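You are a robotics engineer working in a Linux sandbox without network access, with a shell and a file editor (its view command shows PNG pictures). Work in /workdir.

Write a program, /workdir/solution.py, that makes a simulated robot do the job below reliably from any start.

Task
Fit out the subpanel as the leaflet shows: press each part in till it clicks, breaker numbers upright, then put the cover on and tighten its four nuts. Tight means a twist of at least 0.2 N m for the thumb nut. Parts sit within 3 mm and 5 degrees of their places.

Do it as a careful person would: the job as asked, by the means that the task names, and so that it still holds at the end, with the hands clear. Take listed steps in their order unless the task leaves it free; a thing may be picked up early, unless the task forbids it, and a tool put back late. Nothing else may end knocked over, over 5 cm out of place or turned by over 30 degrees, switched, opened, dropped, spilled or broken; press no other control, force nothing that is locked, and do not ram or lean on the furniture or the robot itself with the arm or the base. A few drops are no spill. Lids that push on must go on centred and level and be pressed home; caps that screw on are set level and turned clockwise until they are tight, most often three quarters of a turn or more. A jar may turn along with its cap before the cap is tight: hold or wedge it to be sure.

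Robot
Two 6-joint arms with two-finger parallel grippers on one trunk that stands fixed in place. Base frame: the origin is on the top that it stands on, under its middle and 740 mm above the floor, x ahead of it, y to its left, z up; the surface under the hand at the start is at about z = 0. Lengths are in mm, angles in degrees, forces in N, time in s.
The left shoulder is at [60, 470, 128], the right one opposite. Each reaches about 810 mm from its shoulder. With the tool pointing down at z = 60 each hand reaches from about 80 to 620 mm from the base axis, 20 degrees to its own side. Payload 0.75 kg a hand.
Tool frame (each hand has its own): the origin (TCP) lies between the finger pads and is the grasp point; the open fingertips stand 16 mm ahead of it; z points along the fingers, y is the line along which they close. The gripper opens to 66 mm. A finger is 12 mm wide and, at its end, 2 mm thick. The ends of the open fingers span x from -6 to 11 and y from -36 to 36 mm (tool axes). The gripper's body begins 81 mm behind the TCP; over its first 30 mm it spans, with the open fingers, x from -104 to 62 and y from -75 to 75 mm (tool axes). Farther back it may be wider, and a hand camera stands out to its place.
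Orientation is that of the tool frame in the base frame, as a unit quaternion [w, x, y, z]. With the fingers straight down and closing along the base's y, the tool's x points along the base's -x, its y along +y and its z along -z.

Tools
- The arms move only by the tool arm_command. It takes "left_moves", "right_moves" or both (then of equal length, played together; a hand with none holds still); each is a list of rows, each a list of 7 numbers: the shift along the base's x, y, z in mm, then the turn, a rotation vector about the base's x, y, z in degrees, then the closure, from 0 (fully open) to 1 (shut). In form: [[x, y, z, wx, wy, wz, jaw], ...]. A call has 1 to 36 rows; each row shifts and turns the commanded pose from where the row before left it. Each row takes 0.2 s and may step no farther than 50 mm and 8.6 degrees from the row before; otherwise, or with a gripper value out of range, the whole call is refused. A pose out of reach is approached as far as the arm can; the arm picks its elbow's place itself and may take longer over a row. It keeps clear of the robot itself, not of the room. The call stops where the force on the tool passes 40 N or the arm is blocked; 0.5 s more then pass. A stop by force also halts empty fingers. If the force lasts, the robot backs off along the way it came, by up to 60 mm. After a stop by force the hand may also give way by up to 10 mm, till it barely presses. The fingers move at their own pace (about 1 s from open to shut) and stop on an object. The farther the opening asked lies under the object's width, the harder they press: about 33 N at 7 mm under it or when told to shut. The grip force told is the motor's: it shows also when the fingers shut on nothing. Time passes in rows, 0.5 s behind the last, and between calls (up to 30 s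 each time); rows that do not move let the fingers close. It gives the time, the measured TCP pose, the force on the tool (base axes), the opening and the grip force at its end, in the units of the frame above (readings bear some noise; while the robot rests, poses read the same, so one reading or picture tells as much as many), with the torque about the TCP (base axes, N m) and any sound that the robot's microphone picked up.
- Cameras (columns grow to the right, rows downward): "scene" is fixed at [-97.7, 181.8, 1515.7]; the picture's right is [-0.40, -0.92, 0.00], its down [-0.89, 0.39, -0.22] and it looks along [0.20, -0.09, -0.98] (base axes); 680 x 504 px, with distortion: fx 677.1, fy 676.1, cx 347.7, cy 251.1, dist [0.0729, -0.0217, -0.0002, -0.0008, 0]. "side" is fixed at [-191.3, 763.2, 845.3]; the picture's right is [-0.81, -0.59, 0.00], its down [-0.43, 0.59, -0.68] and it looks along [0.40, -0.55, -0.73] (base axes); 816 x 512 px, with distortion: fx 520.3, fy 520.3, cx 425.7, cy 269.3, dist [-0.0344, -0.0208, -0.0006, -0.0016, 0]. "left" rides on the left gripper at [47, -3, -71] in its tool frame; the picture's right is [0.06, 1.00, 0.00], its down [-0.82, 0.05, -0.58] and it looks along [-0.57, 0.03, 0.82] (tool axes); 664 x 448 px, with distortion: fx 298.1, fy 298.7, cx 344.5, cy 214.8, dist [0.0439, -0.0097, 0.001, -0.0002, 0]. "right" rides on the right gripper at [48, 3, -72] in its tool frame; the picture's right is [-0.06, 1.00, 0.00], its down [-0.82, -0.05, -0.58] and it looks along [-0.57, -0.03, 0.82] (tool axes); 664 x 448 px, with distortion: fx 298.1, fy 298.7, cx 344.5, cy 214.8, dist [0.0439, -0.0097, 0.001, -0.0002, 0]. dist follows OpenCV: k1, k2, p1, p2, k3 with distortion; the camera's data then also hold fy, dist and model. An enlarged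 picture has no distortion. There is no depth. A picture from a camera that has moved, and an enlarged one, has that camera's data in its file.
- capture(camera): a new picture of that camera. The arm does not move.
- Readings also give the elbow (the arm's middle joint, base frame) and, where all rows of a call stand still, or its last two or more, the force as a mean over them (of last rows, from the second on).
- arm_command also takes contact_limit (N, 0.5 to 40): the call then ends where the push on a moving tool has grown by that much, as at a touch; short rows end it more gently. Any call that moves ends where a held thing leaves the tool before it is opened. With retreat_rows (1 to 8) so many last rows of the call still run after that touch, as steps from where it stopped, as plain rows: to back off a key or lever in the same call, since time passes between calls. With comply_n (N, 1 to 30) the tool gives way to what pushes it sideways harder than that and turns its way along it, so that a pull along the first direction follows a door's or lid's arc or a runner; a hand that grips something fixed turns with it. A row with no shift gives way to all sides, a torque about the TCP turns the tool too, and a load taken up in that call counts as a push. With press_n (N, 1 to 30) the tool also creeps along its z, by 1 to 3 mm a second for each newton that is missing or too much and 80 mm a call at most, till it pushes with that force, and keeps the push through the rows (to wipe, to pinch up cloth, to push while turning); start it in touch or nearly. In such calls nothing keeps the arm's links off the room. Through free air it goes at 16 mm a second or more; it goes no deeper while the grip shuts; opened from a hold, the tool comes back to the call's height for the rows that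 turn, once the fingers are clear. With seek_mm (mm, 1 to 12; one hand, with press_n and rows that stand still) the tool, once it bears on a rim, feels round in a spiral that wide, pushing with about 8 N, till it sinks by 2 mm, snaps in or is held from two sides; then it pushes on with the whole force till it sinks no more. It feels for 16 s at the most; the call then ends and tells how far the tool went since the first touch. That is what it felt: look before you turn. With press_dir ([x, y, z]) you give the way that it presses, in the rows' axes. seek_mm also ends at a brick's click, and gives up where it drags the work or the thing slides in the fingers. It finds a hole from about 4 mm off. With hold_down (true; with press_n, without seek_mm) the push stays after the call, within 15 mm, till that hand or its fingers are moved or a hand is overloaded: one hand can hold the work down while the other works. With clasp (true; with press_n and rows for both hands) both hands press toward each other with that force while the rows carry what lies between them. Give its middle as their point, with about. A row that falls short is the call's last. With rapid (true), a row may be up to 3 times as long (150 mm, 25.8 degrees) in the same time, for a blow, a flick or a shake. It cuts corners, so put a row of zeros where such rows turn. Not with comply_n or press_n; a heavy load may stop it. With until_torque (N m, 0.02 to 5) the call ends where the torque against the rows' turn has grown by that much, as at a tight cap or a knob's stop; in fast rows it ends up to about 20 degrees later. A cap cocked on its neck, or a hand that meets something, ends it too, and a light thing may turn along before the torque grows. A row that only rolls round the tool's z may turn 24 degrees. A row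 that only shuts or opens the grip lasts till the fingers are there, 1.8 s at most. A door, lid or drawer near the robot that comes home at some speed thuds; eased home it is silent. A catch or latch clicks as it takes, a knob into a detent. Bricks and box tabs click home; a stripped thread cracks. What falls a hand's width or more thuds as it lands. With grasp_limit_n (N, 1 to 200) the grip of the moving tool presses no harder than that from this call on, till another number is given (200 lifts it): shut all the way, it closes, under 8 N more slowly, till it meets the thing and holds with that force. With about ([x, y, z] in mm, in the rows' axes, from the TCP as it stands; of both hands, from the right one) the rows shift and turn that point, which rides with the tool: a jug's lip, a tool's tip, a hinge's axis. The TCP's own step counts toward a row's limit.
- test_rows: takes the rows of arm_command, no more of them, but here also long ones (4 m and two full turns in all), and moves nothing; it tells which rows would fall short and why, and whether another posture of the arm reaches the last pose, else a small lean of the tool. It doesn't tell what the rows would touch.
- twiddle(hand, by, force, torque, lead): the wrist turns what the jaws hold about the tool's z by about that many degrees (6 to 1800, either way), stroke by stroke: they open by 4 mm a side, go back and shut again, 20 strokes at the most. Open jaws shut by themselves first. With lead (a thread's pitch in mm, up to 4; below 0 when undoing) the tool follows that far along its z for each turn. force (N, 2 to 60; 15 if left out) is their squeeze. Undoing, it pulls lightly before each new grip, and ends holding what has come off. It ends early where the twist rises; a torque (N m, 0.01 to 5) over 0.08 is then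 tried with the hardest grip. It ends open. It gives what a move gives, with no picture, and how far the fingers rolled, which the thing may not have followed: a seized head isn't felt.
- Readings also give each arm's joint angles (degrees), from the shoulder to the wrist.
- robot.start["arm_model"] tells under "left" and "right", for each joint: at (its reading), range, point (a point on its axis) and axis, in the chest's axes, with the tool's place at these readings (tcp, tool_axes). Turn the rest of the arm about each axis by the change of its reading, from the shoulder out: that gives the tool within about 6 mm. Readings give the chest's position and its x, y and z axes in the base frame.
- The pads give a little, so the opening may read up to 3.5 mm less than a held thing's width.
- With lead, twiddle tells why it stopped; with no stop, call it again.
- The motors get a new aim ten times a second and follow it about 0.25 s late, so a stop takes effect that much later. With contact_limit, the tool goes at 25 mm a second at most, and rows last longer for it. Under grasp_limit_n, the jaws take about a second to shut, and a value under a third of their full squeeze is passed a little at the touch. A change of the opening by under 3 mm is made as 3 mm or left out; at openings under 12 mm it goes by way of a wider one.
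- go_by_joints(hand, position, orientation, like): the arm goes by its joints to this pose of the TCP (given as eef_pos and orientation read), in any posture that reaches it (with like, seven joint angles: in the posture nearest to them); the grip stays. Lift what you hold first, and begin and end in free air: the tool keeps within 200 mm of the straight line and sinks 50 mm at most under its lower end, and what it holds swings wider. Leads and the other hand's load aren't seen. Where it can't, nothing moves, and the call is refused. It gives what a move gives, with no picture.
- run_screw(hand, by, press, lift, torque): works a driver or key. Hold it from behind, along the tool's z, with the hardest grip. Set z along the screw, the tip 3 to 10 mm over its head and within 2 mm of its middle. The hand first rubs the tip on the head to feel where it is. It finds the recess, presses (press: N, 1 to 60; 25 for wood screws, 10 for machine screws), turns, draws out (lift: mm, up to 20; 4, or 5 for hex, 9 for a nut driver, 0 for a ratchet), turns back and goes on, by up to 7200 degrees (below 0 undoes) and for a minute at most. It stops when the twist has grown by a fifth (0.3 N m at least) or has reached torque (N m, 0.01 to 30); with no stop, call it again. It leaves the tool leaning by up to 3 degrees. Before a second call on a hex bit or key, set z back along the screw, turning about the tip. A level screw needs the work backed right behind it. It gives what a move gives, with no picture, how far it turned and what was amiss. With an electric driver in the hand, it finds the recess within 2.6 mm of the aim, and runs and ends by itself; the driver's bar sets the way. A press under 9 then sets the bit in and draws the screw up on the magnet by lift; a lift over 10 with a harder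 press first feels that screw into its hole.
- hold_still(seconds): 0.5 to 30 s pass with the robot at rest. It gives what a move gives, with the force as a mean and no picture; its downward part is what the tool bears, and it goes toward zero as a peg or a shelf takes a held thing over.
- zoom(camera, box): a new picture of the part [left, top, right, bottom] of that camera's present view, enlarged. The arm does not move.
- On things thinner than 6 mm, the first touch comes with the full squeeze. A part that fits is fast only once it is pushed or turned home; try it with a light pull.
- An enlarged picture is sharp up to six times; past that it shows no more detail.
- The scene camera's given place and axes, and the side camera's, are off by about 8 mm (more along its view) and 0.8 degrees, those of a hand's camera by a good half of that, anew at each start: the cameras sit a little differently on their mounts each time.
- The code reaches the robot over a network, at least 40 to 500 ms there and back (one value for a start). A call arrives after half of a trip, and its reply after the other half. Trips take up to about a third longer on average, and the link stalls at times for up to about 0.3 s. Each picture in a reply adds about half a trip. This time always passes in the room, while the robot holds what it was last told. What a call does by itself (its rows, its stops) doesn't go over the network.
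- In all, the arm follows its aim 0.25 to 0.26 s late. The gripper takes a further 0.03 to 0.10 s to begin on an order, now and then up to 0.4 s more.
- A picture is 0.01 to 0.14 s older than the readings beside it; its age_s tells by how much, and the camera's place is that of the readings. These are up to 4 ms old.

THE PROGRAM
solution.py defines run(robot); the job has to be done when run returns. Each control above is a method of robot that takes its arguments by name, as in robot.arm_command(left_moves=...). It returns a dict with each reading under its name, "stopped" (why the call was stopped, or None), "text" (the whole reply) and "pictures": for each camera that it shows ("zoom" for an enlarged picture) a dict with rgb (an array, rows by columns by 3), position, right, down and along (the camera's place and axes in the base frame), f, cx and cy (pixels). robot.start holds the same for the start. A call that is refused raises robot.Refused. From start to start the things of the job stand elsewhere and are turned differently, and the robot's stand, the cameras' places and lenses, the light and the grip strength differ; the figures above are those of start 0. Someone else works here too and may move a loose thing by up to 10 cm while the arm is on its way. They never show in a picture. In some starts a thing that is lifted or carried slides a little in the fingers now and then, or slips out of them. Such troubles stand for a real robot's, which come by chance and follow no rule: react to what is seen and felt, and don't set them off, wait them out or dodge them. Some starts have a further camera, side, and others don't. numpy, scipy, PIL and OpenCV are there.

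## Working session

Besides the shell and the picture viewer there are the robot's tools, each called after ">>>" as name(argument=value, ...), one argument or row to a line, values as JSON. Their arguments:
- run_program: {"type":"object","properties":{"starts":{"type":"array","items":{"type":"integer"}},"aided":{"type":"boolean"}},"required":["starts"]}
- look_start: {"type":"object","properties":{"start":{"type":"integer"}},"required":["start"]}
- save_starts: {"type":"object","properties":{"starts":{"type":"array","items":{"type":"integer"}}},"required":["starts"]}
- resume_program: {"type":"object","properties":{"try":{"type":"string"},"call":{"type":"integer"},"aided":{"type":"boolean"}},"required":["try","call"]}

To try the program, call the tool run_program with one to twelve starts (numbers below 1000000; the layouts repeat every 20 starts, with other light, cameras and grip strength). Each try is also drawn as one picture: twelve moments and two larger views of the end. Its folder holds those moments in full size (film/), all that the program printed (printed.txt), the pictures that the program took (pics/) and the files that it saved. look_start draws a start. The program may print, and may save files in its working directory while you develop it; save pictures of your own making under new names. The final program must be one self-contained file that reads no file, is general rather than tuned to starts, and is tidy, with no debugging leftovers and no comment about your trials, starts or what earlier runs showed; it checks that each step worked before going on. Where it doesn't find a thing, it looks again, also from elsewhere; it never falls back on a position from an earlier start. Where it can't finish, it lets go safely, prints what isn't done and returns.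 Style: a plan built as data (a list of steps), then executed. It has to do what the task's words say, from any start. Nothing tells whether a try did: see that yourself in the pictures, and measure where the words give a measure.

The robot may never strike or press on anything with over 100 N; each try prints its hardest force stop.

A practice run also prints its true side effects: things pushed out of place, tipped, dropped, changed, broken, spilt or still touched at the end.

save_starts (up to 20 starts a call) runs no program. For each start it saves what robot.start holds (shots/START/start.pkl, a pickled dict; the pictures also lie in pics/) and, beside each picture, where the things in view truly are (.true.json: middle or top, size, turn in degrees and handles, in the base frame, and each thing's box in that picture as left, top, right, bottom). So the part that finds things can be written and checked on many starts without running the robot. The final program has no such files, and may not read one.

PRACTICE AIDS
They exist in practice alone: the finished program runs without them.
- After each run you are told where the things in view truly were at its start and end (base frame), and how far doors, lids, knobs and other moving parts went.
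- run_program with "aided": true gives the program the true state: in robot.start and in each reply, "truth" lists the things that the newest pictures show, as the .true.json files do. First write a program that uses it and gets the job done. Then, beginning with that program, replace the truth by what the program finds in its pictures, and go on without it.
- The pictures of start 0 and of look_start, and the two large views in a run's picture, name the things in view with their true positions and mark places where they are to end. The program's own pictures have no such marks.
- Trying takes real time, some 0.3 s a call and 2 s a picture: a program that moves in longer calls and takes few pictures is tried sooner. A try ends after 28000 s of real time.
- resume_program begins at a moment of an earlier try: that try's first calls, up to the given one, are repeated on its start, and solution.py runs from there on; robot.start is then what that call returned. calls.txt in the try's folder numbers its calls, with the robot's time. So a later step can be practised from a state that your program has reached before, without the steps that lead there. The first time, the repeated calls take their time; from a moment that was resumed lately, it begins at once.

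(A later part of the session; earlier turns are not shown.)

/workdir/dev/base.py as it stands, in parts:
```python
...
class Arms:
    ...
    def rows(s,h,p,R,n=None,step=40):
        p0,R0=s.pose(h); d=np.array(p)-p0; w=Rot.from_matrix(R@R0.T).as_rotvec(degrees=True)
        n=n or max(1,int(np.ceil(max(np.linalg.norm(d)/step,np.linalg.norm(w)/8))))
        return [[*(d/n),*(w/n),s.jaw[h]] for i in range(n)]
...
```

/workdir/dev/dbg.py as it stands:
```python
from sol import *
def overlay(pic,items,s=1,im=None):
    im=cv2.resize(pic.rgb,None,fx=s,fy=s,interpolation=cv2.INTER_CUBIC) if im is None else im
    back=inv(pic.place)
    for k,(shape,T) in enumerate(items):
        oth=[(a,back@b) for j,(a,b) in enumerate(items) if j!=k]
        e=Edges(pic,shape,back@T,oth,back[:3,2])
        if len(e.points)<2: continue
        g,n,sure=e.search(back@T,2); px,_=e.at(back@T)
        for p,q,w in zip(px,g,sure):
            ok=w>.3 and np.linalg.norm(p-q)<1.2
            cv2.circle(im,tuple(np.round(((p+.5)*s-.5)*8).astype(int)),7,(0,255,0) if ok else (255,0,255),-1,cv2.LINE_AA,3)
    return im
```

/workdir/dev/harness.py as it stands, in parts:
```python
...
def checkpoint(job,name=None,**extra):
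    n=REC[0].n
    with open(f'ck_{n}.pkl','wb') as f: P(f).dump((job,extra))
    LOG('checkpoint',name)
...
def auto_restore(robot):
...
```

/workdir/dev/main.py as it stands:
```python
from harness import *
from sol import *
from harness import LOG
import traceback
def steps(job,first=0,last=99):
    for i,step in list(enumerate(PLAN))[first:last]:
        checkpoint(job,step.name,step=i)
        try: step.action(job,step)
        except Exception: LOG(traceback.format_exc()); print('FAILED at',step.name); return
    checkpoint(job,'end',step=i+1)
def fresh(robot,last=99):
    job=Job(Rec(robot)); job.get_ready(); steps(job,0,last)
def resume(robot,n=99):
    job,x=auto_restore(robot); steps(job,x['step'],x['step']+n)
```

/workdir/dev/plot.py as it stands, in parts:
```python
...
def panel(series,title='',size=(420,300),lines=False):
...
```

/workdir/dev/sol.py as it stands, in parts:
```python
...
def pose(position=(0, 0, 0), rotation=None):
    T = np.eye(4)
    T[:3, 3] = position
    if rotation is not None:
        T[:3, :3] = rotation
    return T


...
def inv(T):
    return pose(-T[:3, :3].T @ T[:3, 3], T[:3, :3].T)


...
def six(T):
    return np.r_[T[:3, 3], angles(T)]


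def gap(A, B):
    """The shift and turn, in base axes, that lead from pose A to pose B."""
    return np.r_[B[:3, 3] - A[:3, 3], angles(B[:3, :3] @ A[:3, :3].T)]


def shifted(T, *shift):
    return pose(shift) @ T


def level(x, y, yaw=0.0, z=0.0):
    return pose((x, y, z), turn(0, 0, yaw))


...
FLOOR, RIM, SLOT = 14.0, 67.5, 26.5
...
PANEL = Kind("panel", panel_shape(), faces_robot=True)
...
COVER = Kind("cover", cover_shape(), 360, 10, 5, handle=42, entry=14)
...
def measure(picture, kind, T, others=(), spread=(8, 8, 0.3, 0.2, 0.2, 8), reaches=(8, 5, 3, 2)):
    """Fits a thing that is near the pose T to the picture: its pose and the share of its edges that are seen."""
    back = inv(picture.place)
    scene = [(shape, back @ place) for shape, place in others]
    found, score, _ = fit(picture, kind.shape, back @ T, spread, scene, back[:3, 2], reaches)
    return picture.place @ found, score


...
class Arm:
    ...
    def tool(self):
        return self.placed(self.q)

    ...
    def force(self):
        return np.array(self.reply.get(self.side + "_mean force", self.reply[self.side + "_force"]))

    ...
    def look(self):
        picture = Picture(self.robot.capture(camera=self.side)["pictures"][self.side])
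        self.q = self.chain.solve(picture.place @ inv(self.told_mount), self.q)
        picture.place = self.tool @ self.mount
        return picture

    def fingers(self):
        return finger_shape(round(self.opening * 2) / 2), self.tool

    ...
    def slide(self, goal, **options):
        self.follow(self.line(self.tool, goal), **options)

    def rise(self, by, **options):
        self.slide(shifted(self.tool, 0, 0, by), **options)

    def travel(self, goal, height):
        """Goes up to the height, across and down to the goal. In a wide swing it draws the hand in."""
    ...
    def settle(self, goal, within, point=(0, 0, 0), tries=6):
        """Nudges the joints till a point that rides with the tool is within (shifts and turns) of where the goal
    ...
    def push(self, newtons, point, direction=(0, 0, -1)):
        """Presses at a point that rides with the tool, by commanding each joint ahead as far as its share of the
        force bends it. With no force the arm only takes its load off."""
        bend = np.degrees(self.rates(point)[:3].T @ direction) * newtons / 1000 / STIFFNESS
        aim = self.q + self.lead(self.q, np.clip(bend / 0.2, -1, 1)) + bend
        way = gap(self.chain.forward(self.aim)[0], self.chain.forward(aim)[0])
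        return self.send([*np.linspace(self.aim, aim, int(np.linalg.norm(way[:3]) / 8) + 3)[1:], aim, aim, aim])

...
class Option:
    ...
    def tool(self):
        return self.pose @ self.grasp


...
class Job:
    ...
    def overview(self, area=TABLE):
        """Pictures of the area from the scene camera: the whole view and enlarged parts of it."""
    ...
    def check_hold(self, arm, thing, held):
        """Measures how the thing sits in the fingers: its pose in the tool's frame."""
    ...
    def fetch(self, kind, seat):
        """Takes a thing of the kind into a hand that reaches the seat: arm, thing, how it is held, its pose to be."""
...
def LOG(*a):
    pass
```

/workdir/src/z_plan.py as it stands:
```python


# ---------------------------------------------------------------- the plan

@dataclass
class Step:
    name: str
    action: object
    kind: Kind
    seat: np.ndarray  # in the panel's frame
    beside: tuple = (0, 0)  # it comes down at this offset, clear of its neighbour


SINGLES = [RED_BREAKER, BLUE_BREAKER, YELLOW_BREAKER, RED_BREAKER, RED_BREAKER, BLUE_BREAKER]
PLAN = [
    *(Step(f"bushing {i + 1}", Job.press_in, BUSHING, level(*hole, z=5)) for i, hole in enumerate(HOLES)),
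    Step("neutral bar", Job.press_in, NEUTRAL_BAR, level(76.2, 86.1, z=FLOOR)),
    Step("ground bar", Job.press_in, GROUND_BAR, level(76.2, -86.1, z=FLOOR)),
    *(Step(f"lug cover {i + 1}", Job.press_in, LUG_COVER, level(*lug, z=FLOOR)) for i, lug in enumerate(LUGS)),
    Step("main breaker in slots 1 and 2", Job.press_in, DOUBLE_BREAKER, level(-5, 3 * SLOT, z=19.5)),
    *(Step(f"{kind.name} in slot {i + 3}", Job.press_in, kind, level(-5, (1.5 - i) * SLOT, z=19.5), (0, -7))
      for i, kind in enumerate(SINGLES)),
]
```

```bash
cd /workdir; grep -hv 'settle\|view\|calib' runs/018_start0/log.txt | cut -c1-170 | head -150
```

```text
#17 fingers left 0.95 [ 3.71 -3.24 -0.53  0.25  0.38 -0.31]
#19 fingers right 0.82 [ 0.86 -4.14 -2.2   0.06 -0.31 -0.05]
 [-0.   -0.   -0.    0.    0.    0.   -0.   -0.    0.   -0.   -0.   -0.    0.    0.    0.    0.   -0.   -0.  ]] [0.02]
 [-0.   -0.    0.   -0.   -0.    0.    0.   -0.    0.    0.   -0.   -0.    0.   -0.    0.   -0.    0.    0.  ]] [1.38 1.76 0.76 1.02 0.86 0.57 1.08]
 [ 0.    0.03  0.16 -0.79  0.26  0.85 -0.02 -0.03 -0.01 -0.02 -0.02  0.02 -0.02 -0.04 -0.04 -0.   -0.01  0.  ]] [1.38 1.75 0.75 1.02 0.86 0.57 1.08 0.04]
 [ 0.22  0.12 -0.06 -0.78  0.63  1.57  0.4   0.25 -0.14 -0.19  0.02 -0.14 -0.02 -0.44 -0.31  0.04  0.1   0.  ]] [1.46 1.69 0.77 1.12 0.92 0.55 1.09 1.9  2.44 0.89 1.88 0.
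#49 align 0.77 [-6.71  1.05  9.97  0.28  0.07 -0.25]
#49 stock cover [(np.float64(0.83), [295.9, 489.3, 0.2])]
#49 stock double breaker [(np.float64(0.72), [316.4, -277.3, 1.7])]
#49 stock red breaker [(np.float64(0.85), [92.8, -225.6, 33.8]), (np.float64(0.82), [207.5, -271.0, 19.3]), (np.float64(0.81), [194.0, -182.2, -30.0])]
#49 stock blue breaker [(np.float64(0.88), [329.0, -182.4, -9.8]), (np.float64(0.84), [280.5, -114.2, -0.3])]
#49 stock yellow breaker [(np.float64(0.69), [152.6, -109.9, 6.4])]
#49 stock ground bar [(np.float64(0.44), [292.8, -378.4, 61.8])]
#49 stock bushing [(np.float64(0.95), [500.7, -80.2, 1.3]), (np.float64(0.94), [358.8, -99.7, -0.1]), (np.float64(0.93), [442.4, -203.8, -0.0])]
#49 stock lug cover [(np.float64(0.82), [495.2, -261.3, 0.1]), (np.float64(0.79), [438.3, -294.0, -3.6])]
#49 stock neutral bar [(np.float64(0.76), [177.8, -374.9, 109.6])]
#49 stock thumb nut [(np.float64(0.91), [457.7, 330.7, 1.8]), (np.float64(0.82), [546.0, 526.1, 4.3]), (np.float64(0.8), [455.3, 471.4, -4.7]), (np.float64(0.78), [464.7,
#49 checkpoint bushing 1
#49 route bushing right False tilt 0.0 0.0 0.0 [ 442.38 -203.85  -60.  ] [110.  -5. -15.]
#51 spot bushing 0.9 0.94 [ 0.58 -0.31  0.15  0.    0.02 -2.97]
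#54 gripped bushing 28.6 [ 0.58  0.46  0.23  0.16 -0.14  0.25]
#56 hold bushing 0.72 [-0.31  1.18 -0.21 -0.98  0.19  0.  ] [0.08 0.18 0.29 0.64 0.62 0.01]
#58 hold bushing 0.8 [-0.01 -0.07  0.09 -0.1  -0.05 -0.  ] [0.07 0.18 0.28 0.66 0.6  0.01]
#60 put [110.21  -3.85  -0.26   0.11  -0.14 -14.96] [ 0.4 -1.5 10.9]
#63 route bushing left True tilt 0.0 0.0 5.47 [ 110.21   -3.85 -179.96] [206.44 174.61 -90.04]
#66 spot bushing 0.95 0.87 [-0.69  1.15 -0.02 -0.03 -0.02  0.16]
#72 gripped bushing 30.6 [ 0.19  0.    1.21  0.05 -0.15 -0.26]
#74 hold bushing 0.78 [-0.05  1.53 -0.8   0.47 -0.31  0.  ] [0.07 0.16 0.27 0.59 0.6  0.01]
#76 hold bushing 0.85 [-0.05 -0.1   0.13 -0.19  0.09  0.  ] [0.06 0.25 0.35 0.74 0.59 0.01]
#81 lower 4 [ 0.88  0.2   3.31  0.19 -0.03  0.24] [-0.1  -0.09  1.03]
#82 lower 6 [ 0.77  0.26  0.63  0.25 -0.    0.23] [ 0.93 -1.78  1.49]
#83 >> arm_command None ['heard: snap']
#83 press 18 1.0 -1.6 [ 0.13 -0.07 18.53] True
#86 checkpoint bushing 2
#86 route bushing right True tilt 0.0 3.09 5.72 [ 500.74  -80.23 -118.69] [206.39  99.61  89.96]
#89 spot bushing 0.91 0.92 [ 0.1  -0.03  0.18 -0.01  0.   -1.45]
#96 gripped bushing 30.8 [ 0.24 -0.84  2.   -0.06  0.16  0.16]
#98 hold bushing 0.88 [-0.18  1.21 -4.21 -0.65  0.16  0.  ] [0.06 0.17 0.26 0.63 0.6  0.01]
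#100 hold bushing 0.72 [ 0.02  1.08 -1.02  0.98  0.04  0.  ] [0.08 0.29 0.41 0.8  0.72 0.01]
#106 lower 4 [ 0.17  1.3   6.87  0.78 -0.01 -0.  ] [-0.86 -3.02  5.9 ]
#107 lower 6 [ 0.18  1.3   6.87  0.74 -0.   -0.  ] [-1.53 -4.4   8.85]
#108 lower 8 [-0.23  1.33  6.56  0.6   0.03  0.02] [-1.55 -3.86 10.23]
#111 hold bushing 0.8 [-0.21 -0.95  1.12 -0.84  0.13 -0.  ] [0.08 0.21 0.31 0.63 0.66 0.01]
#117 lower 4 [ 0.94  0.48  7.75  0.49 -0.29 -0.21] [-0.51 -0.39  8.4 ]
#118 lower 6 [ 0.94  0.47  7.75  0.46 -0.29 -0.21] [-0.47 -2.16  8.55]
#119 lower 8 [-0.56  0.39  6.46  0.12 -0.09 -0.1 ] [-0.94 -0.88 11.11]
#120 lower 8 [-0.56  0.39  6.46  0.12 -0.09 -0.17] [-0.9  -2.64 11.53]
#123 hold bushing 0.88 [-0.06 -1.99  0.5  -7.1   0.33  0.  ] [0.07 0.25 0.28 0.61 0.58 0.01]
#130 lower 4 [ 4.32  1.68  8.33  2.04 -1.01  0.27] [-1.35 -3.67  0.3 ]
#131 lower 6 [ 4.32  1.67  8.23  2.03 -1.01  0.27] [-1.41 -2.67  6.46]
#132 lower 8 [ 4.31  1.79  8.24  2.21 -1.2   0.18] [-0.28  2.57 12.03]
#135 hold bushing 0.9 [-0.05  0.45 -0.29  0.05  0.16  0.  ] [0.07 0.27 0.31 0.63 0.58 0.01]
#142 lower 4 [-0.58  0.35  6.35  1.45 -0.62 -0.01] [-0.12 -1.86  7.94]
#143 lower 6 [-1.18 -0.76 -0.12  0.88 -0.43  0.08] [-0.8  -1.44  3.91]
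#144 >> arm_command None ['heard: snap']
#144 press 18 1.0 -1.8 [ 0.49  2.79 19.06] True
#147 checkpoint bushing 3
#147 route bushing right True tilt 0.0 4.26 5.56 [358.78 -99.69 -30.05] [206.34  24.61 -90.04]
#149 spot bushing 0.89 0.91 [ 0.25 -0.22  0.08  0.03 -0.01 -2.78]
#153 gripped bushing 30.2 [-0.65  0.24  0.55 -0.02  0.05 -0.15]
#155 hold bushing 0.87 [-0.26 -0.12  0.16 -0.45  0.18 -0.  ] [0.07 0.16 0.27 0.6  0.62 0.01]
#157 hold bushing 0.78 [-0.04  0.65 -0.48  0.58  0.11 -0.  ] [0.08 0.39 0.56 1.01 0.71 0.01]
#164 lower 4 [ 0.11 -0.51  3.15  0.09  0.02  0.19] [1.3  3.61 2.05]
#165 lower 6 [ 0.18 -0.5  -0.06 -0.04  0.05  0.19] [1.12 3.89 4.16]
#166 >> arm_command None ['heard: snap']
#166 press 18 1.0 -1.1 [ 1.43  3.64 19.09] True
#169 checkpoint neutral bar
#169 route neutral bar right False tilt nan 0.02 0.0 [ 177.82 -374.92  -70.35] [110.  -5.   0.]
#171 spot neutral bar 0.77 0.97 [ 1.08  0.25  0.44  0.   -0.    0.46]
#175 gripped neutral bar 8.8 [ 1.02 -0.44  0.87  0.45  0.84  0.26]
#177 hold neutral bar 0.69 [-0.36 -0.28  1.26 -0.44 -0.2  -0.03] [0.08 0.13 0.33 0.39 0.76 0.27]
#179 hold neutral bar 0.53 [-0.06  0.05 -0.06  0.09 -0.32  0.36] [0.11 0.27 0.39 0.87 0.78 0.32]
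#181 put [110.03  -3.06   0.59   0.02   0.     0.06] [-0.6 -2.7  1.5]
#184 route neutral bar left True tilt 0.0 0.0 0.16 [ 110.03   -3.06 -179.94] [364.65 185.6  179.96]
#187 spot neutral bar 0.66 0.98 [-1.05 -0.7   0.09 -0.03 -0.01 -0.55]
#190 gripped neutral bar 8.8 [ 0.67 -0.8   0.32  0.18  0.14 -0.07]
#192 hold neutral bar 0.56 [-0.18  1.14  1.69  1.5  -0.05  0.16] [0.09 0.23 0.36 0.79 0.84 0.31]
#194 hold neutral bar 0.48 [-0.01  0.01  0.04 -1.54  0.06 -0.16] [0.1  0.23 0.55 0.6  0.8  0.35]
#198 lower 4 [-0.22 -0.47  0.84 -0.24 -0.08  0.1 ] [ 1.54 -1.07  5.92]
#199 >> arm_command None ['heard: snap']
#199 press 18 1.0 -1.3 [ 2.76 -1.67 18.53] True
#202 checkpoint ground bar
#202 route ground bar right True tilt 0.0 0.16 1.59 [ 292.84 -378.42 -118.19] [364.53  13.4   -0.04]
#205 spot ground bar 0.7 0.72 [ 1.1   1.6  -0.18  0.02 -0.05  0.06]
#209 gripped ground bar 8.8 [ 0.3  -1.04  1.36  0.25  0.25 -0.08]
#211 hold ground bar 0.69 [ 0.19  0.85 -2.39  1.53 -0.4  -0.33] [0.07 0.13 0.44 0.54 0.42 0.21]
#213 hold ground bar 0.71 [-0.68 -0.84  1.54 -1.03  0.88  0.39] [0.06 0.14 0.47 0.44 0.46 0.16]
#217 lower 4 [-1.08  0.3  -0.74 -0.02  0.36  0.04] [-0.99 -1.52  5.24]
#218 >> arm_command None ['heard: snap']
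#218 press 18 1.0 -1.0 [ 0.4   0.71 19.54] True
#221 checkpoint lug cover 1
#221 route lug cover right False tilt 0.0 0.0 0.0 [ 438.27 -293.96  -63.58] [110.  -5. -15.]
#223 spot lug cover 0.8 0.98 [ 1.07 -1.39 -0.06  0.02 -0.   -0.64]
#227 gripped lug cover 23.3 [-0.03 -0.7   0.99  0.    0.15  0.02]
#229 hold lug cover 0.75 [-0.21  1.09 -2.35  0.89 -0.09  0.  ] [0.1  0.3  0.47 0.92 0.5  0.01]
#231 hold lug cover 0.87 [ 0.07 -0.02  0.02 -0.41 -0.15  0.  ] [0.08 0.22 0.34 0.62 0.49 0.01]
#233 put [109.92  -6.26  -1.77  -0.34   0.01 -14.92] [ 0.5 -2.2  7.6]
#236 route lug cover left True tilt 0.0 0.0 4.4 [ 109.92   -6.26 -179.92] [ 364.51  120.5  -105.04]
#239 spot lug cover 0.78 0.94 [-0.84  0.53  0.05  0.01 -0.   -0.89]
#242 gripped lug cover 23.7 [ 0.67 -1.74  0.27  0.16 -0.19 -0.13]
#244 hold lug cover 0.77 [-0.33  1.43 -0.38  0.38  0.36 -0.  ] [0.09 0.22 0.36 0.58 0.51 0.01]
#246 hold lug cover 0.82 [ 0.01  0.43 -0.42  0.75  0.04 -0.  ] [0.08 0.25 0.35 0.76 0.47 0.01]
#254 lower 4 [ 0.49 -0.16 13.9  -0.05  0.14  0.09] [0.64 0.14 4.42]
#255 lower 6 [ 1.04 -0.03  9.78 -0.02  0.    0.14] [ 2.09 -1.86  1.77]
#256 lower 8 [0.82 0.07 3.51 0.27 0.37 0.18] [ 2.18 -1.64  1.68]
#257 lower 8 [ 0.65  0.04 -0.9   0.49  0.55  0.11] [ 1.12 -1.54  4.71]
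#258 >> arm_command None ['heard: snap']
#258 press 18 1.0 -1.69 [ 0.37 -0.24 18.59] True
#261 checkpoint lug cover 2
#261 route lug cover right False tilt 0.0 0.0 0.0 [ 495.19 -261.34  -59.87] [110.  -5. -15.]
#264 spot lug cover 0.79 0.98 [ 0.59 -0.79 -0.12  0.03  0.    1.27]
#269 gripped lug cover 23.4 [-0.26  0.32  0.59 -0.06 -0.04 -0.01]
#271 hold lug cover 0.85 [-0.12  2.02 -2.81  0.91 -0.18 -0.  ] [0.08 0.27 0.37 0.87 0.47 0.01]
#273 hold lug cover 0.83 [-0.09 -0.21  0.36 -0.45  0.32  0.  ] [0.09 0.26 0.38 0.79 0.54 0.01]
#275 put [110.14  -3.9   -1.78   0.07  -0.03 -14.97] [ 0.5 -0.2  7.4]
#278 route lug cover left True tilt 0.0 0.0 5.13 [ 110.14   -3.9  -179.97] [364.48  78.5  -90.04]
#281 spot lug cover 0.77 0.93 [-0.53  1.41  0.15  0.04 -0.   -3.08]
#284 gripped lug cover 23.8 [ 0.15 -0.47 -0.49 -0.19  0.01  0.02]
#286 hold lug cover 0.7 [-0.22  1.62 -1.62  0.44  0.13  0.  ] [0.1  0.25 0.37 0.7  0.54 0.01]
#288 hold lug cover 0.83 [-0.29 -0.66  0.74 -0.57  0.75 -0.  ] [0.08 0.26 0.34 0.82 0.47 0.01]
#292 lower 4 [-0.39  0.13 14.22 -0.1  -0.13 -0.12] [0.21 0.49 4.81]
#293 lower 6 [ 0.09  0.25  9.63 -0.05 -0.13 -0.1 ] [ 2.77 -2.71  2.53]
#294 lower 8 [ 0.24  0.27  5.01 -0.16 -0.17 -0.06] [ 3.31 -4.27  3.44]
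#295 lower 8 [ 0.42  0.12  1.13 -0.07 -0.2  -0.09] [ 3.35 -4.56  3.26]
#296 >> arm_command None ['heard: snap']
#296 press 18 1.0 -2.72 [ 2.59 -2.82 17.26] True
#299 checkpoint main breaker in slots 1 and 2
#299 route double breaker right False tilt 0.0 1.06 0.47 [ 316.37 -277.3     1.66] [110.  -5.  90.]
#302 spot double breaker 0.83 0.97 [-0.17 -0.43 -1.99 -0.03  0.06  0.14]
#305 gripped double breaker 43.6 [-0.28 -0.17 -0.46 -0.17  0.   -0.06]
#307 hold double breaker 0.83 [-0.08  0.2  -2.16  0.74  0.13 -0.04] [0.09 0.07 0.13 0.1  0.21 0.12]
#309 hold double breaker 0.81 [ 0.01  0.05  0.15  0.13  0.03 -0.05] [0.08 0.06 0.12 0.1  0.2  0.1 ]
#311 put [110.47  -5.97  -1.99  -0.06   0.01  90.32] [ 0.6 -0.8  7. ]
#314 route double breaker left True tilt 0.0 0.48 0.1 [110.47  -5.97  90.32] [283.45 179.05  -0.04]
#317 spot double breaker 0.81 0.96 [-0.39  0.32 -1.64  0.11  0.13  0.01]
#320 gripped double breaker 43.6 [ 0.27 -0.11 -0.68 -0.02  0.11 -0.25]
#322 hold double breaker 0.9 [ 0.3  -1.02 -1.64  0.7  -0.14 -0.12] [0.08 0.06 0.12 0.1  0.2  0.1 ]
#324 hold double breaker 0.72 [ 0.01 -0.04  0.07 -0.22  0.03  0.07] [0.08 0.07 0.13 0.13 0.24 0.13]
#329 lower 4 [-0.38 -0.8   3.48 -0.02 -0.2  -0.28] [ 2.71 -1.42  2.45]
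#330 lower 6 [ 0.06 -0.68 -0.21  0.07 -0.21 -0.28] [ 3.64 -4.03 -0.87]
#331 press 18 1.0 -0.32 [ 1.68 -2.71 16.52] False
#332 >> arm_command None ['heard: snap']
#332 press 27 1.09 -1.59 [ 3.84 -4.73 24.98] True
#335 checkpoint red breaker in slot 3
#335 route red breaker right False tilt 0.0 0.0 14.1 [ 194.04 -182.18  -30.03] [125.  55.  90.]
#338 spot red breaker 0.75 0.96 [ 0.2   0.19 -0.88  0.3  -0.06  0.3 ]
#341 gripped red breaker 43.2 [ 0.46  0.33 -0.32 -0.02 -0.07 -0.16]
#343 hold red breaker 0.79 [-0.19  0.25 -1.83  0.29  0.08  0.32] [0.06 0.09 0.18 0.11 0.17 0.13]
#345 hold red breaker 0.79 [-0.03  0.08 -0.21 -0.05 -0.02  0.03] [0.06 0.09 0.16 0.12 0.17 0.14]
#347 put [124.46  54.88  -2.07   0.02  -0.09  90.04] [1.4 1.  8.3]
```

```bash
cd /workdir && grep -hv 'settle\|view\|calib\|stock' runs/018_start5/log.txt | cut -c1-260 | tail -32; echo; grep -hv 'settle\|view\|calib\|stock' runs/018_start1/log.txt | cut -c1-260 | tail -34; grep -h 'press\|checkpoint' runs/018_start0/log.txt | tail -22
```

```text
 [-1.14 -0.26  0.04  3.25 -0.06 -1.48 -0.01 -0.35 -0.29  0.04  0.17  0.1   0.02 -1.11 -0.    0.27  0.38 -0.  ]] [1.76 1.67 0.91 0.94 1.35 1.33 1.52 1.44 1.42 1.03 0.94 0.65 1.03 1.2 ]
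#49 align 0.79 [17.73  4.26 -4.72  0.18 -0.68 -0.  ]
#49 checkpoint bushing 1
#49 route bushing right False tilt 0.0 0.1 0.07 [467.11 -93.2  -14.99] [95. 55. 30.]
#51 spot bushing 0.95 0.41 [ 0.16 -1.02 -0.12  0.01 -0.    0.06]
#55 gripped bushing 29.3 [ 1.88  0.21  2.58 -0.19  0.05 -0.07]
#57 hold bushing 0.75 [-0.28  0.52  1.51 -0.67  0.01  0.  ] [0.06 0.17 0.26 0.91 0.62 0.01]
#59 hold bushing 0.7 [ 0.01  0.14 -0.11  0.39  0.03  0.  ] [0.07 0.17 0.3  0.86 0.68 0.01]
#61 put [95.28 55.88 -0.08  0.38 -0.1  30.19] [-0.1 -0.6  9.3]
#64 route bushing left True tilt 0.0 0.04 5.41 [  95.28   55.88 -149.81] [258.61 176.7  -89.99]
#67 spot bushing 1.0 0.92 [-0.84  0.21 -0.17  0.   -0.01 -2.87]
#72 gripped bushing 29.3 [ 0.54  0.91  1.49 -0.33  0.2  -0.08]
#74 hold bushing 0.91 [-0.13  0.27  0.11 -0.01  0.02  0.  ] [0.06 0.14 0.26 0.58 0.55 0.01]
#75 >> arm_command stopped in row 7 (left hand): the held thing left the tool; the commanded pose is now the measured one ['heard: thud', 'stopped in row 7 (left hand): the held thing left the tool; the commanded pose is now the measured one']
#75 Traceback (most recent call last):
  File "/workdir/dev/main.py", line 8, in steps
    try: step.action(job,step)
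         ~~~~~~~~~~~^^^^^^^^^^
  File "/workdir/dev/sol.py", line 1207, in press_in
    held = self.lower_in(arm, thing, held, seat, step.beside)
  File "/workdir/dev/sol.py", line 1165, in lower_in
    arm.travel(shifted(seat @ inv(held), *beside, max(95 - seat[2, 3], kind.entry + 20)), CRUISE)
    ~~~~~~~~~~^^^^^^^^^^^^^^^^^^^^^^^^^^^^^^^^^^^^^^^^^^^^^^^^^^^^^^^^^^^^^^^^^^^^^^^^^^^^^^^^^^^
  File "/workdir/dev/sol.py", line 813, in travel
    self.follow(path + [last] + (self.line(above, goal) if goal[2, 3] < height else []))
    ~~~~~~~~~~~^^^^^^^^^^^^^^^^^^^^^^^^^^^^^^^^^^^^^^^^^^^^^^^^^^^^^^^^^^^^^^^^^^^^^^^^^
  File "/workdir/dev/sol.py", line 777, in follow
    stopped = self.send(aims, **options)
  File "/workdir/dev/sol.py", line 743, in send
    raise Failed(f"the {self.side} hand lost what it held")
sol.Failed: the left hand lost what it held


#211 checkpoint red breaker in slot 3
#211 route red breaker right True tilt 0.0 0.4 5.63 [ 274.09 -414.94   -0.53] [ 334.44 -108.47   -0.07]
#213 spot red breaker 0.68 0.95 [ 0.23  0.5  -0.54  0.19 -0.11 -0.68]
#217 gripped red breaker 43.3 [ 0.4   0.65  1.14 -0.45  0.62 -0.24]
#219 hold red breaker 0.79 [ 0.37  1.75 -0.9   0.53 -0.07  0.25] [0.06 0.08 0.19 0.11 0.19 0.14]
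#221 hold red breaker 0.76 [ 0.12  0.05 -0.19  0.02 -0.09  0.11] [0.06 0.09 0.22 0.14 0.19 0.15]
#226 lower 4 [-0.55  0.85  0.06 -0.11  0.15  0.15] [ 2.06  2.07 -0.43]
#227 press 18 1.0 -0.41 [ 0.11  0.4  18.83] False
#228 >> arm_command None ['heard: snap']
#228 press 27 0.96 -1.59 [ 0.68  0.1  24.06] True
#231 checkpoint blue breaker in slot 4
#231 route blue breaker right True tilt 0.0 0.38 5.64 [ 345.43 -364.51    2.65] [ 334.4  -134.97   -0.07]
#233 spot blue breaker 0.7 0.96 [ 0.07  0.53 -0.43  0.07 -0.17 -0.3 ]
#236 gripped blue breaker 43.3 [ 1.43 -0.27 -0.26  0.02  0.27  0.33]
#238 hold blue breaker 0.79 [ 0.04  1.48 -1.15  0.36  0.06  0.23] [0.07 0.09 0.21 0.12 0.2  0.14]
#239 >> arm_command stopped in row 7 (right hand): the held thing left the tool; the commanded pose is now the measured one ['heard: thud', 'stopped in row 7 (right hand): the held thing left the tool; the commanded pose is now the measured one']
#239 Traceback (most recent call last):
  File "/workdir/dev/main.py", line 8, in steps
    try: step.action(job,step)
         ~~~~~~~~~~~^^^^^^^^^^
  File "/workdir/dev/sol.py", line 1207, in press_in
    held = self.lower_in(arm, thing, held, seat, step.beside)
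  File "/workdir/dev/sol.py", line 1165, in lower_in
    arm.travel(shifted(seat @ inv(held), *beside, max(95 - seat[2, 3], kind.entry + 20)), CRUISE)
    ~~~~~~~~~~^^^^^^^^^^^^^^^^^^^^^^^^^^^^^^^^^^^^^^^^^^^^^^^^^^^^^^^^^^^^^^^^^^^^^^^^^^^^^^^^^^^
  File "/workdir/dev/sol.py", line 813, in travel
    self.follow(path + [last] + (self.line(above, goal) if goal[2, 3] < height else []))
    ~~~~~~~~~~~^^^^^^^^^^^^^^^^^^^^^^^^^^^^^^^^^^^^^^^^^^^^^^^^^^^^^^^^^^^^^^^^^^^^^^^^^
  File "/workdir/dev/sol.py", line 777, in follow
    stopped = self.send(aims, **options)
  File "/workdir/dev/sol.py", line 743, in send
    raise Failed(f"the {self.side} hand lost what it held")
sol.Failed: the right hand lost what it held

#258 press 18 1.0 -1.69 [ 0.37 -0.24 18.59] True
#261 checkpoint lug cover 2
#296 press 18 1.0 -2.72 [ 2.59 -2.82 17.26] True
#299 checkpoint main breaker in slots 1 and 2
#331 press 18 1.0 -0.32 [ 1.68 -2.71 16.52] False
#332 press 27 1.09 -1.59 [ 3.84 -4.73 24.98] True
#335 checkpoint red breaker in slot 3
#366 press 18 1.0 -1.3 [ 0.47 -0.67 18.39] False
#367 press 27 0.98 -2.39 [ 1.87 -1.01 28.  ] True
#370 checkpoint blue breaker in slot 4
#404 checkpoint yellow breaker in slot 5
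#436 press 18 1.0 -1.88 [ 1.39 -2.03 16.24] False
#437 press 27 1.11 -2.88 [ 2.03 -3.79 30.68] True
#440 checkpoint red breaker in slot 6
#459 press 18 1.0 -1.19 [ 0.19 -0.35 17.88] True
#462 checkpoint red breaker in slot 7
#477 press 18 1.0 -0.31 [-0.04 -0.28 19.38] False
#478 press 27 0.93 -1.13 [ 1.59  2.42 27.9 ] True
#481 checkpoint blue breaker in slot 8
#495 press 18 1.0 -2.09 [ 0.26  0.48 16.51] False
#496 press 27 1.09 -3.38 [ 1.31  1.7  29.94] True
#499 checkpoint end
```

View /workdir/runs/018_start5/film.png

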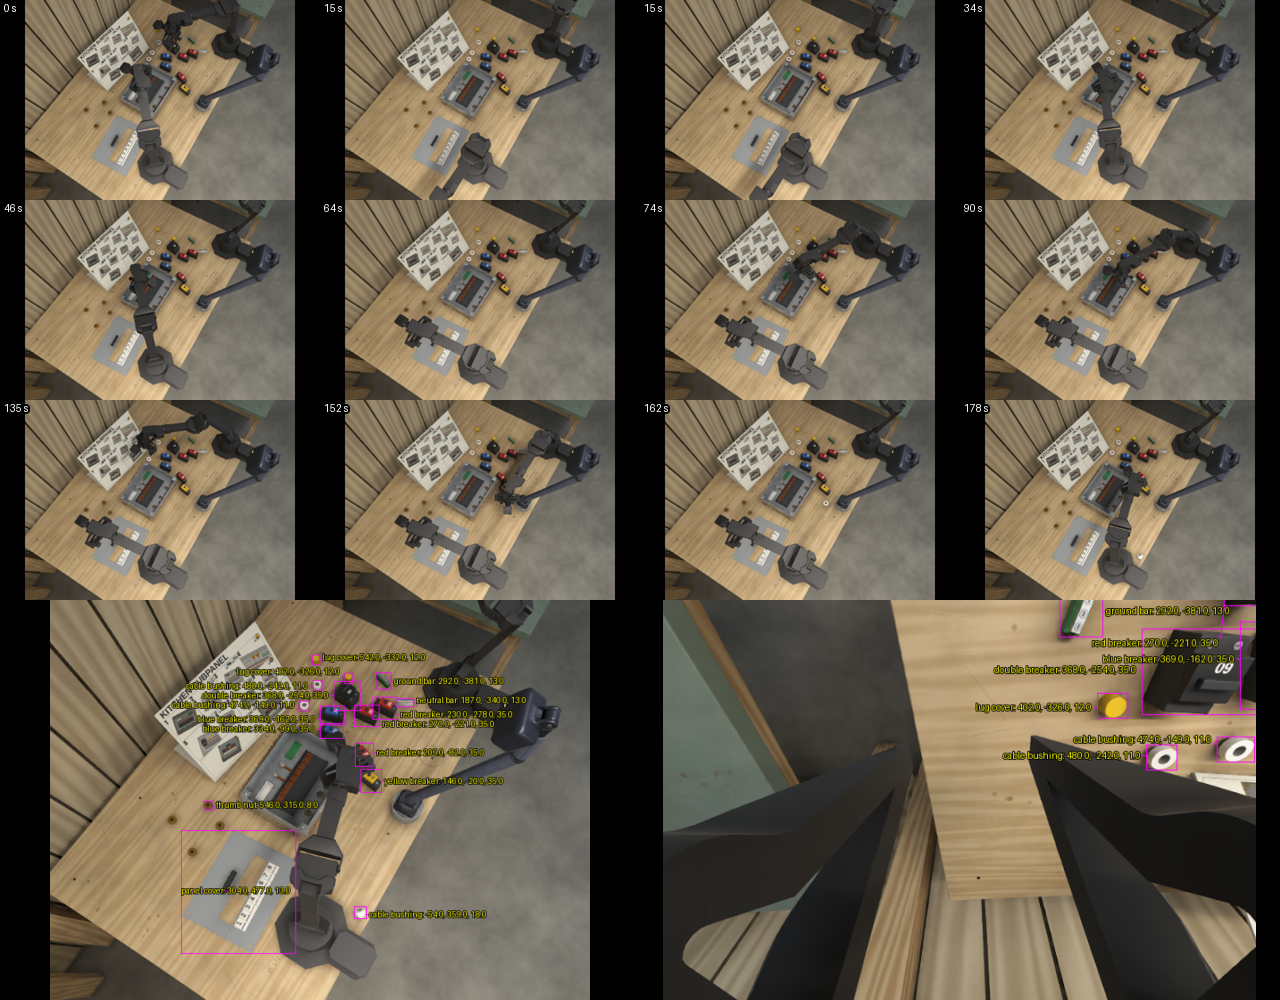

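```bash
cd /workdir
python - <<'E'
import pickle,numpy as np
def load(d):
    f=open(d+'/replies.pkl','rb'); o=[]
    while True:
        try:o.append(pickle.load(f))
        except EOFError: return o
for d,side in (('runs/018_start5','left'),('runs/018_start1','right')):
    n,k,a,r=load(d)[-1]; rows=np.array(a[side+'_moves'])
    print(d,'jaw values sent',set(rows[:,6]),'largest step',np.linalg.norm(rows[:,:3],axis=1).max().round(1),'force',r[side+'_force'],'opening',r[side+'_grip_width'])
R=load('runs/018_start0'); rows=sum(len(a.get('left_moves',a.get('right_moves',[]))) for n,k,a,r in R if k=='arm_command'); calls=sum(k=='arm_command' for n,k,a,r in R)
print('rows',rows*.2,'tails',calls*.5,'pictures',sum(k in('capture','zoom') for n,k,a,r in R),'total',R[-1][3]['time_s'])
gaps=[(round(b[3]['time_s']-a[3]['time_s']-.2*len(b[2].get('left_moves',b[2].get('right_moves',[])))-.5,1),b[0]) for a,b in zip(R,R[1:]) if 'time_s' in a[3] and 'time_s' in b[3]]
print(sorted(gaps)[::-1][:30],np.median([g[0] for g in gaps]))
E
```

```text
runs/018_start5 jaw values sent {np.float64(1.0)} largest step 42.2 force [1.9, -2.7, 0.3] opening 0.0
runs/018_start1 jaw values sent {np.float64(1.0)} largest step 39.5 force [-2.1, -1.2, 0.4] opening 1.2
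rows 508.8 tails 201.5 pictures 94 total 995.7
[(30.3, 50), (1.4, 262), (1.3, 447), (1.3, 426), (1.3, 376), (1.3, 357), (1.3, 320), (1.3, 222), (1.2, 486), (1.2, 467), (1.2, 410), (1.2, 392), (1.2, 341), (1.2, 148), (1.1, 170), (1.0, 305), (1.0, 300), (1.0, 87), (1.0, 72), (0.9, 336), (0.9, 168), (0.8, 405), (0.8, 279), (0.8, 242), (0.8, 237), (0.8, 227), (0.8, 96), (0.7, 371), (0.7, 284), (0.7, 269)] 0.4
```

```bash
cd /workdir && for f in runs/012*/ck_*.pkl runs/013*/ck_*.pkl; do mv $f ${f/ck_/old_}; done
cat > solution.py <<'E'
import sys; sys.path.insert(0,'/workdir/dev')
from harness import *
from sol import *
from harness import LOG
from dbg import overlay
def run(robot):
    job,x=auto_restore(robot)
    seat=job.panel.pose@level(0,0,z=RIM)
    arm,thing,held,seat=job.fetch(COVER,seat)
    LOG('force',arm.force,arm.reply['left_moment'],'cover',six(arm.tool@held))
    pic=arm.look(); cv2.imwrite('hold.png',overlay(pic,[(COVER.shape,arm.tool@held),arm.fingers()])[...,::-1])
    arm.travel(shifted(seat@inv(held),0,0,35),135)
    held=job.check_hold(arm,thing,held)
    arm.settle(shifted(seat@inv(held),0,0,28),(1,1,3,.5,.5,.3),held[:3,3],4)
    pic=arm.look(); cv2.imwrite('hold2.png',overlay(pic,[(COVER.shape,arm.tool@held),arm.fingers(),(PANEL.shape,job.panel.pose)])[...,::-1])
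    LOG('scene'); p=job.overview((150,450,-50,250))
    for k,pic in enumerate(p[1:]):
        T,score=measure(pic,COVER,arm.tool@held,[(PANEL.shape,job.panel.pose)],(3,3,1,1,1,2),(10,6,4,3,2,2)); LOG('scene',score,gap(arm.tool@held,T))
    checkpoint(job,'cover hover',held=held,seat=seat,th=thing)
    def at(): return gap(seat,arm.tool@held)
    for d in ((0,0,0),(1.5,0,0),(0,1.5,0),(-1.5,0,0),(0,-1.5,0),(0,0,.6),(3,0,0),(0,0,0)):
        G=seat@level(*d)@inv(held)
        arm.slide(shifted(G,0,0,21),speed=8); arm.settle(shifted(G,0,0,20),(.8,.8,2.5,.5,.5,.25),held[:3,3],4); a=at()
        arm.slide(shifted(G,0,0,10),speed=4,free=False); b=at(); out=[]
        for F in (2,4,4,4):
            arm.push(F,held[:3,3]); out+=[at()[2],np.round(arm.force[2])]
        LOG('T',d,'hover',a,'down',b,*out,at())
        arm.push(0,held[:3,3]); arm.rise(32-at()[2],speed=6)
        held=job.check_hold(arm,thing,held)
E
```

```text
(no output)
```

>>> resume_program(
  try="018_start0",
  call=49,
)

```text
start 0: the program ran to its end; ended at 271 s after 98 calls; force stops 0; side effects: subpanel cover is still touched; picture: runs/019_start0/film.png
truly, at the start (base frame, mm): panel cover middle [297.0, 490.0, 13.0], turned -90.0 degrees; cable bushing middle [503.0, -80.0, 11.0], turned -121.0 degrees; cable bushing middle [361.0, -99.0, 11.0], turned -86.0 degrees; cable bushing middle [444.0, -204.0, 11.0], turned -82.0 degrees; neutral bar middle [180.0, -375.0, 13.0], turned 20.0 degrees; ground bar middle [294.0, -378.0, 13.0], turned -28.0 degrees; lug cover middle [497.0, -261.0, 12.0], turned -84.0 degrees; lug cover middle [439.0, -294.0, 12.0], turned -85.0 degrees; double breaker middle [318.0, -277.0, 35.0], turned -88.0 degrees; red breaker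 middle [94.0, -226.0, 35.0], turned -56.0 degrees; blue breaker middle [331.0, -182.0, 35.0], turned -100.0 degrees; yellow breaker middle [154.0, -110.0, 35.0], turned -84.0 degrees; red breaker middle [209.0, -271.0, 35.0], turned -71.0 degrees; red breaker middle [195.0, -182.0, 35.0], turned -119.0 degrees; blue breaker middle [282.0, -114.0, 35.0], turned -90.0 degrees; thumb nut middle [459.0, 332.0, 8.0], turned -85.0 degrees
truly, at the end (base frame, mm): panel cover middle [288.0, 102.0, 111.0], turned -90.0 degrees; cable bushing middle [503.0, -80.0, 11.0], turned -121.0 degrees; cable bushing middle [361.0, -99.0, 11.0], turned -86.0 degrees; cable bushing middle [444.0, -204.0, 11.0], turned -82.0 degrees; neutral bar middle [180.0, -375.0, 13.0], turned 20.0 degrees; ground bar middle [294.0, -378.0, 13.0], turned -28.0 degrees; lug cover middle [497.0, -261.0, 12.0], turned -84.0 degrees; lug cover middle [439.0, -294.0, 12.0], turned -85.0 degrees; double breaker middle [318.0, -277.0, 35.0], turned -88.0 degrees; red breaker middle [94.0, -226.0, 35.0], turned -56.0 degrees; blue breaker middle [331.0, -182.0, 35.0], turned -100.0 degrees; yellow breaker middle [154.0, -110.0, 35.0], turned -84.0 degrees; red breaker middle [209.0, -271.0, 35.0], turned -71.0 degrees; red breaker middle [195.0, -182.0, 35.0], turned -119.0 degrees; blue breaker middle [282.0, -114.0, 35.0], turned -90.0 degrees; thumb nut middle [459.0, 332.0, 8.0], turned -85.0 degrees
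```

```bash
cd /workdir; grep -hv 'settle' runs/019*/log.txt | cut -c1-260; python -c "
import cv2,numpy as np
d='runs/019_start0/'
cv2.imwrite('dev/o.png',np.hstack([cv2.imread(d+'hold.png'),cv2.imread(d+'hold2.png')]))"
```

```text
#49 restored /workdir/runs/018_start0/ck_49.pkl 0.6
#49 route cover left True tilt 0.0 0.91 0.09 [295.92 489.25   0.25] [288.39  99.55  -0.04]
#51 spot cover 0.86 0.9 [-0.82  0.21  0.21 -0.04  0.25 -0.04]
#54 gripped cover 11.6 [ 0.77 -0.98  0.23  0.07  0.23  0.21]
#56 hold cover 0.59 [ 0.57 -0.31  0.62 -0.07  0.19  0.2 ] [0.06 0.26 0.06 0.08 0.06 0.1 ]
#56 force [ 0.6 -0.8 -3.6] [0.02, -0.1, 0.02] cover [294.75 489.4   39.48  -0.19   0.54   0.33]
#59 hold cover 0.68 [ 0.   -0.   -0.02  0.02 -0.02 -0.04] [0.06 0.2  0.06 0.07 0.06 0.1 ]
#62 scene
#66 scene 0.54 [-0.45 -0.29 -0.02 -0.09  0.05  0.01]
#66 scene 0.6 [-0.74 -0.25 -0.02 -0.03 -0.04  0.02]
#66 scene 0.64 [-0.81 -0.25 -0.6  -0.14 -0.59 -0.02]
#66 checkpoint cover hover
#76 T (0, 0, 0) hover [-0.66  0.2  21.43  0.47 -0.08  0.1 ] down [ 0.1  -0.31 10.15  0.04 -0.18  0.07] 8.85 -2.0 4.1 -2.0 1.94 -0.0 0.55 2.0 [-0.32  1.23  0.55  0.52 -0.18  0.07]
#79 hold cover 0.74 [-0.06 -0.12  0.22 -0.46  0.33 -0.03] [0.06 0.2  0.06 0.07 0.06 0.09]
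#85 T (1.5, 0, 0) hover [ 0.72 -0.57 21.02 -0.26 -0.04 -0.12] down [ 1.38  0.41  9.03  0.28  0.02 -0.17] 6.79 -2.0 3.68 -1.0 1.18 1.0 0.57 7.0 [-0.22  0.94  0.57  0.42 -0.08 -0.15]
#88 hold cover 0.66 [ 0.04 -0.29 -0.1  -0.44 -0.11  0.25] [0.06 0.24 0.06 0.07 0.06 0.09]
#94 T (0, 1.5, 0) hover [-0.3   1.57 19.5   0.13 -0.15 -0.02] down [-0.48  1.05 10.19 -0.05 -0.15 -0.05] 8.87 -2.0 4.85 -2.0 1.93 -1.0 0.7 6.0 [-0.18  1.13  0.7   0.65 -0.01  0.02]
#97 hold cover 0.72 [-0.01 -0.09  0.04 -0.62  0.1   0.  ] [0.06 0.21 0.06 0.07 0.06 0.1 ]
#103 T (-1.5, 0, 0) hover [-2.04  0.22 20.59 -0.06  0.02  0.02] down [-2.01 -0.01 14.65 -0.12 -0.03 -0.03] 14.65 5.0 14.65 7.0 14.65 7.0 14.64 7.0 [-2.02 -0.05 14.64 -0.12 -0.04  0.03]
#106 hold cover 0.68 [-0.02  0.1   0.03  0.09  0.05 -0.08] [0.06 0.23 0.06 0.07 0.06 0.1 ]
#112 T (0, -1.5, 0) hover [-0.8  -1.11 19.56  0.25 -0.   -0.19] down [-0.99 -2.27 14.83 -0.16  0.19  0.08] 14.83 4.0 14.83 4.0 14.6 4.0 14.61 4.0 [-0.77 -2.12 14.61 -0.03  0.17  0.06]
#115 hold cover 0.68 [-0.02  0.08 -0.02 -0.02 -0.02 -0.09] [0.06 0.23 0.06 0.07 0.06 0.1 ]
#123 T (0, 0, 0.6) hover [-0.31 -0.13 19.06  0.09  0.39  0.69] down [ 0.24 -0.44 14.52 -0.05  0.23  0.75] 11.46 -3.0 9.15 0.0 8.63 6.0 8.58 7.0 [-1.15 -0.57  8.58  0.45  0.4   0.51]
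#126 hold cover 0.67 [ 0.1   0.35 -0.51  3.51 -0.37 -0.  ] [0.06 0.18 0.06 0.06 0.06 0.1 ]
#132 T (3, 0, 0) hover [ 3.66 -0.48 21.09  0.2  -0.04  0.1 ] down [ 3.89  0.62 14.83 -0.13  0.14  0.14] 14.83 2.0 14.73 9.0 14.62 8.0 14.62 8.0 [ 3.93  0.66 14.62 -0.12  0.02  0.09]
#135 hold cover 0.73 [-0.03 -0.03  0.14  0.04  0.19  0.05] [0.06 0.18 0.06 0.06 0.06 0.1 ]
#144 T (0, 0, 0) hover [ 0.8  -0.7  18.5  -0.16 -0.27  0.06] down [-0.03 -0.66 10.62 -0.11 -0.25 -0.13] 8.84 -2.0 5.34 -1.0 2.83 0.0 1.24 1.0 [-0.25  0.91  1.24  0.22 -0.43 -0.11]
#147 hold cover 0.64 [ 0.17 -0.31 -0.73 -0.11 -0.79  0.25] [0.06 0.19 0.06 0.07 0.06 0.1 ]
```

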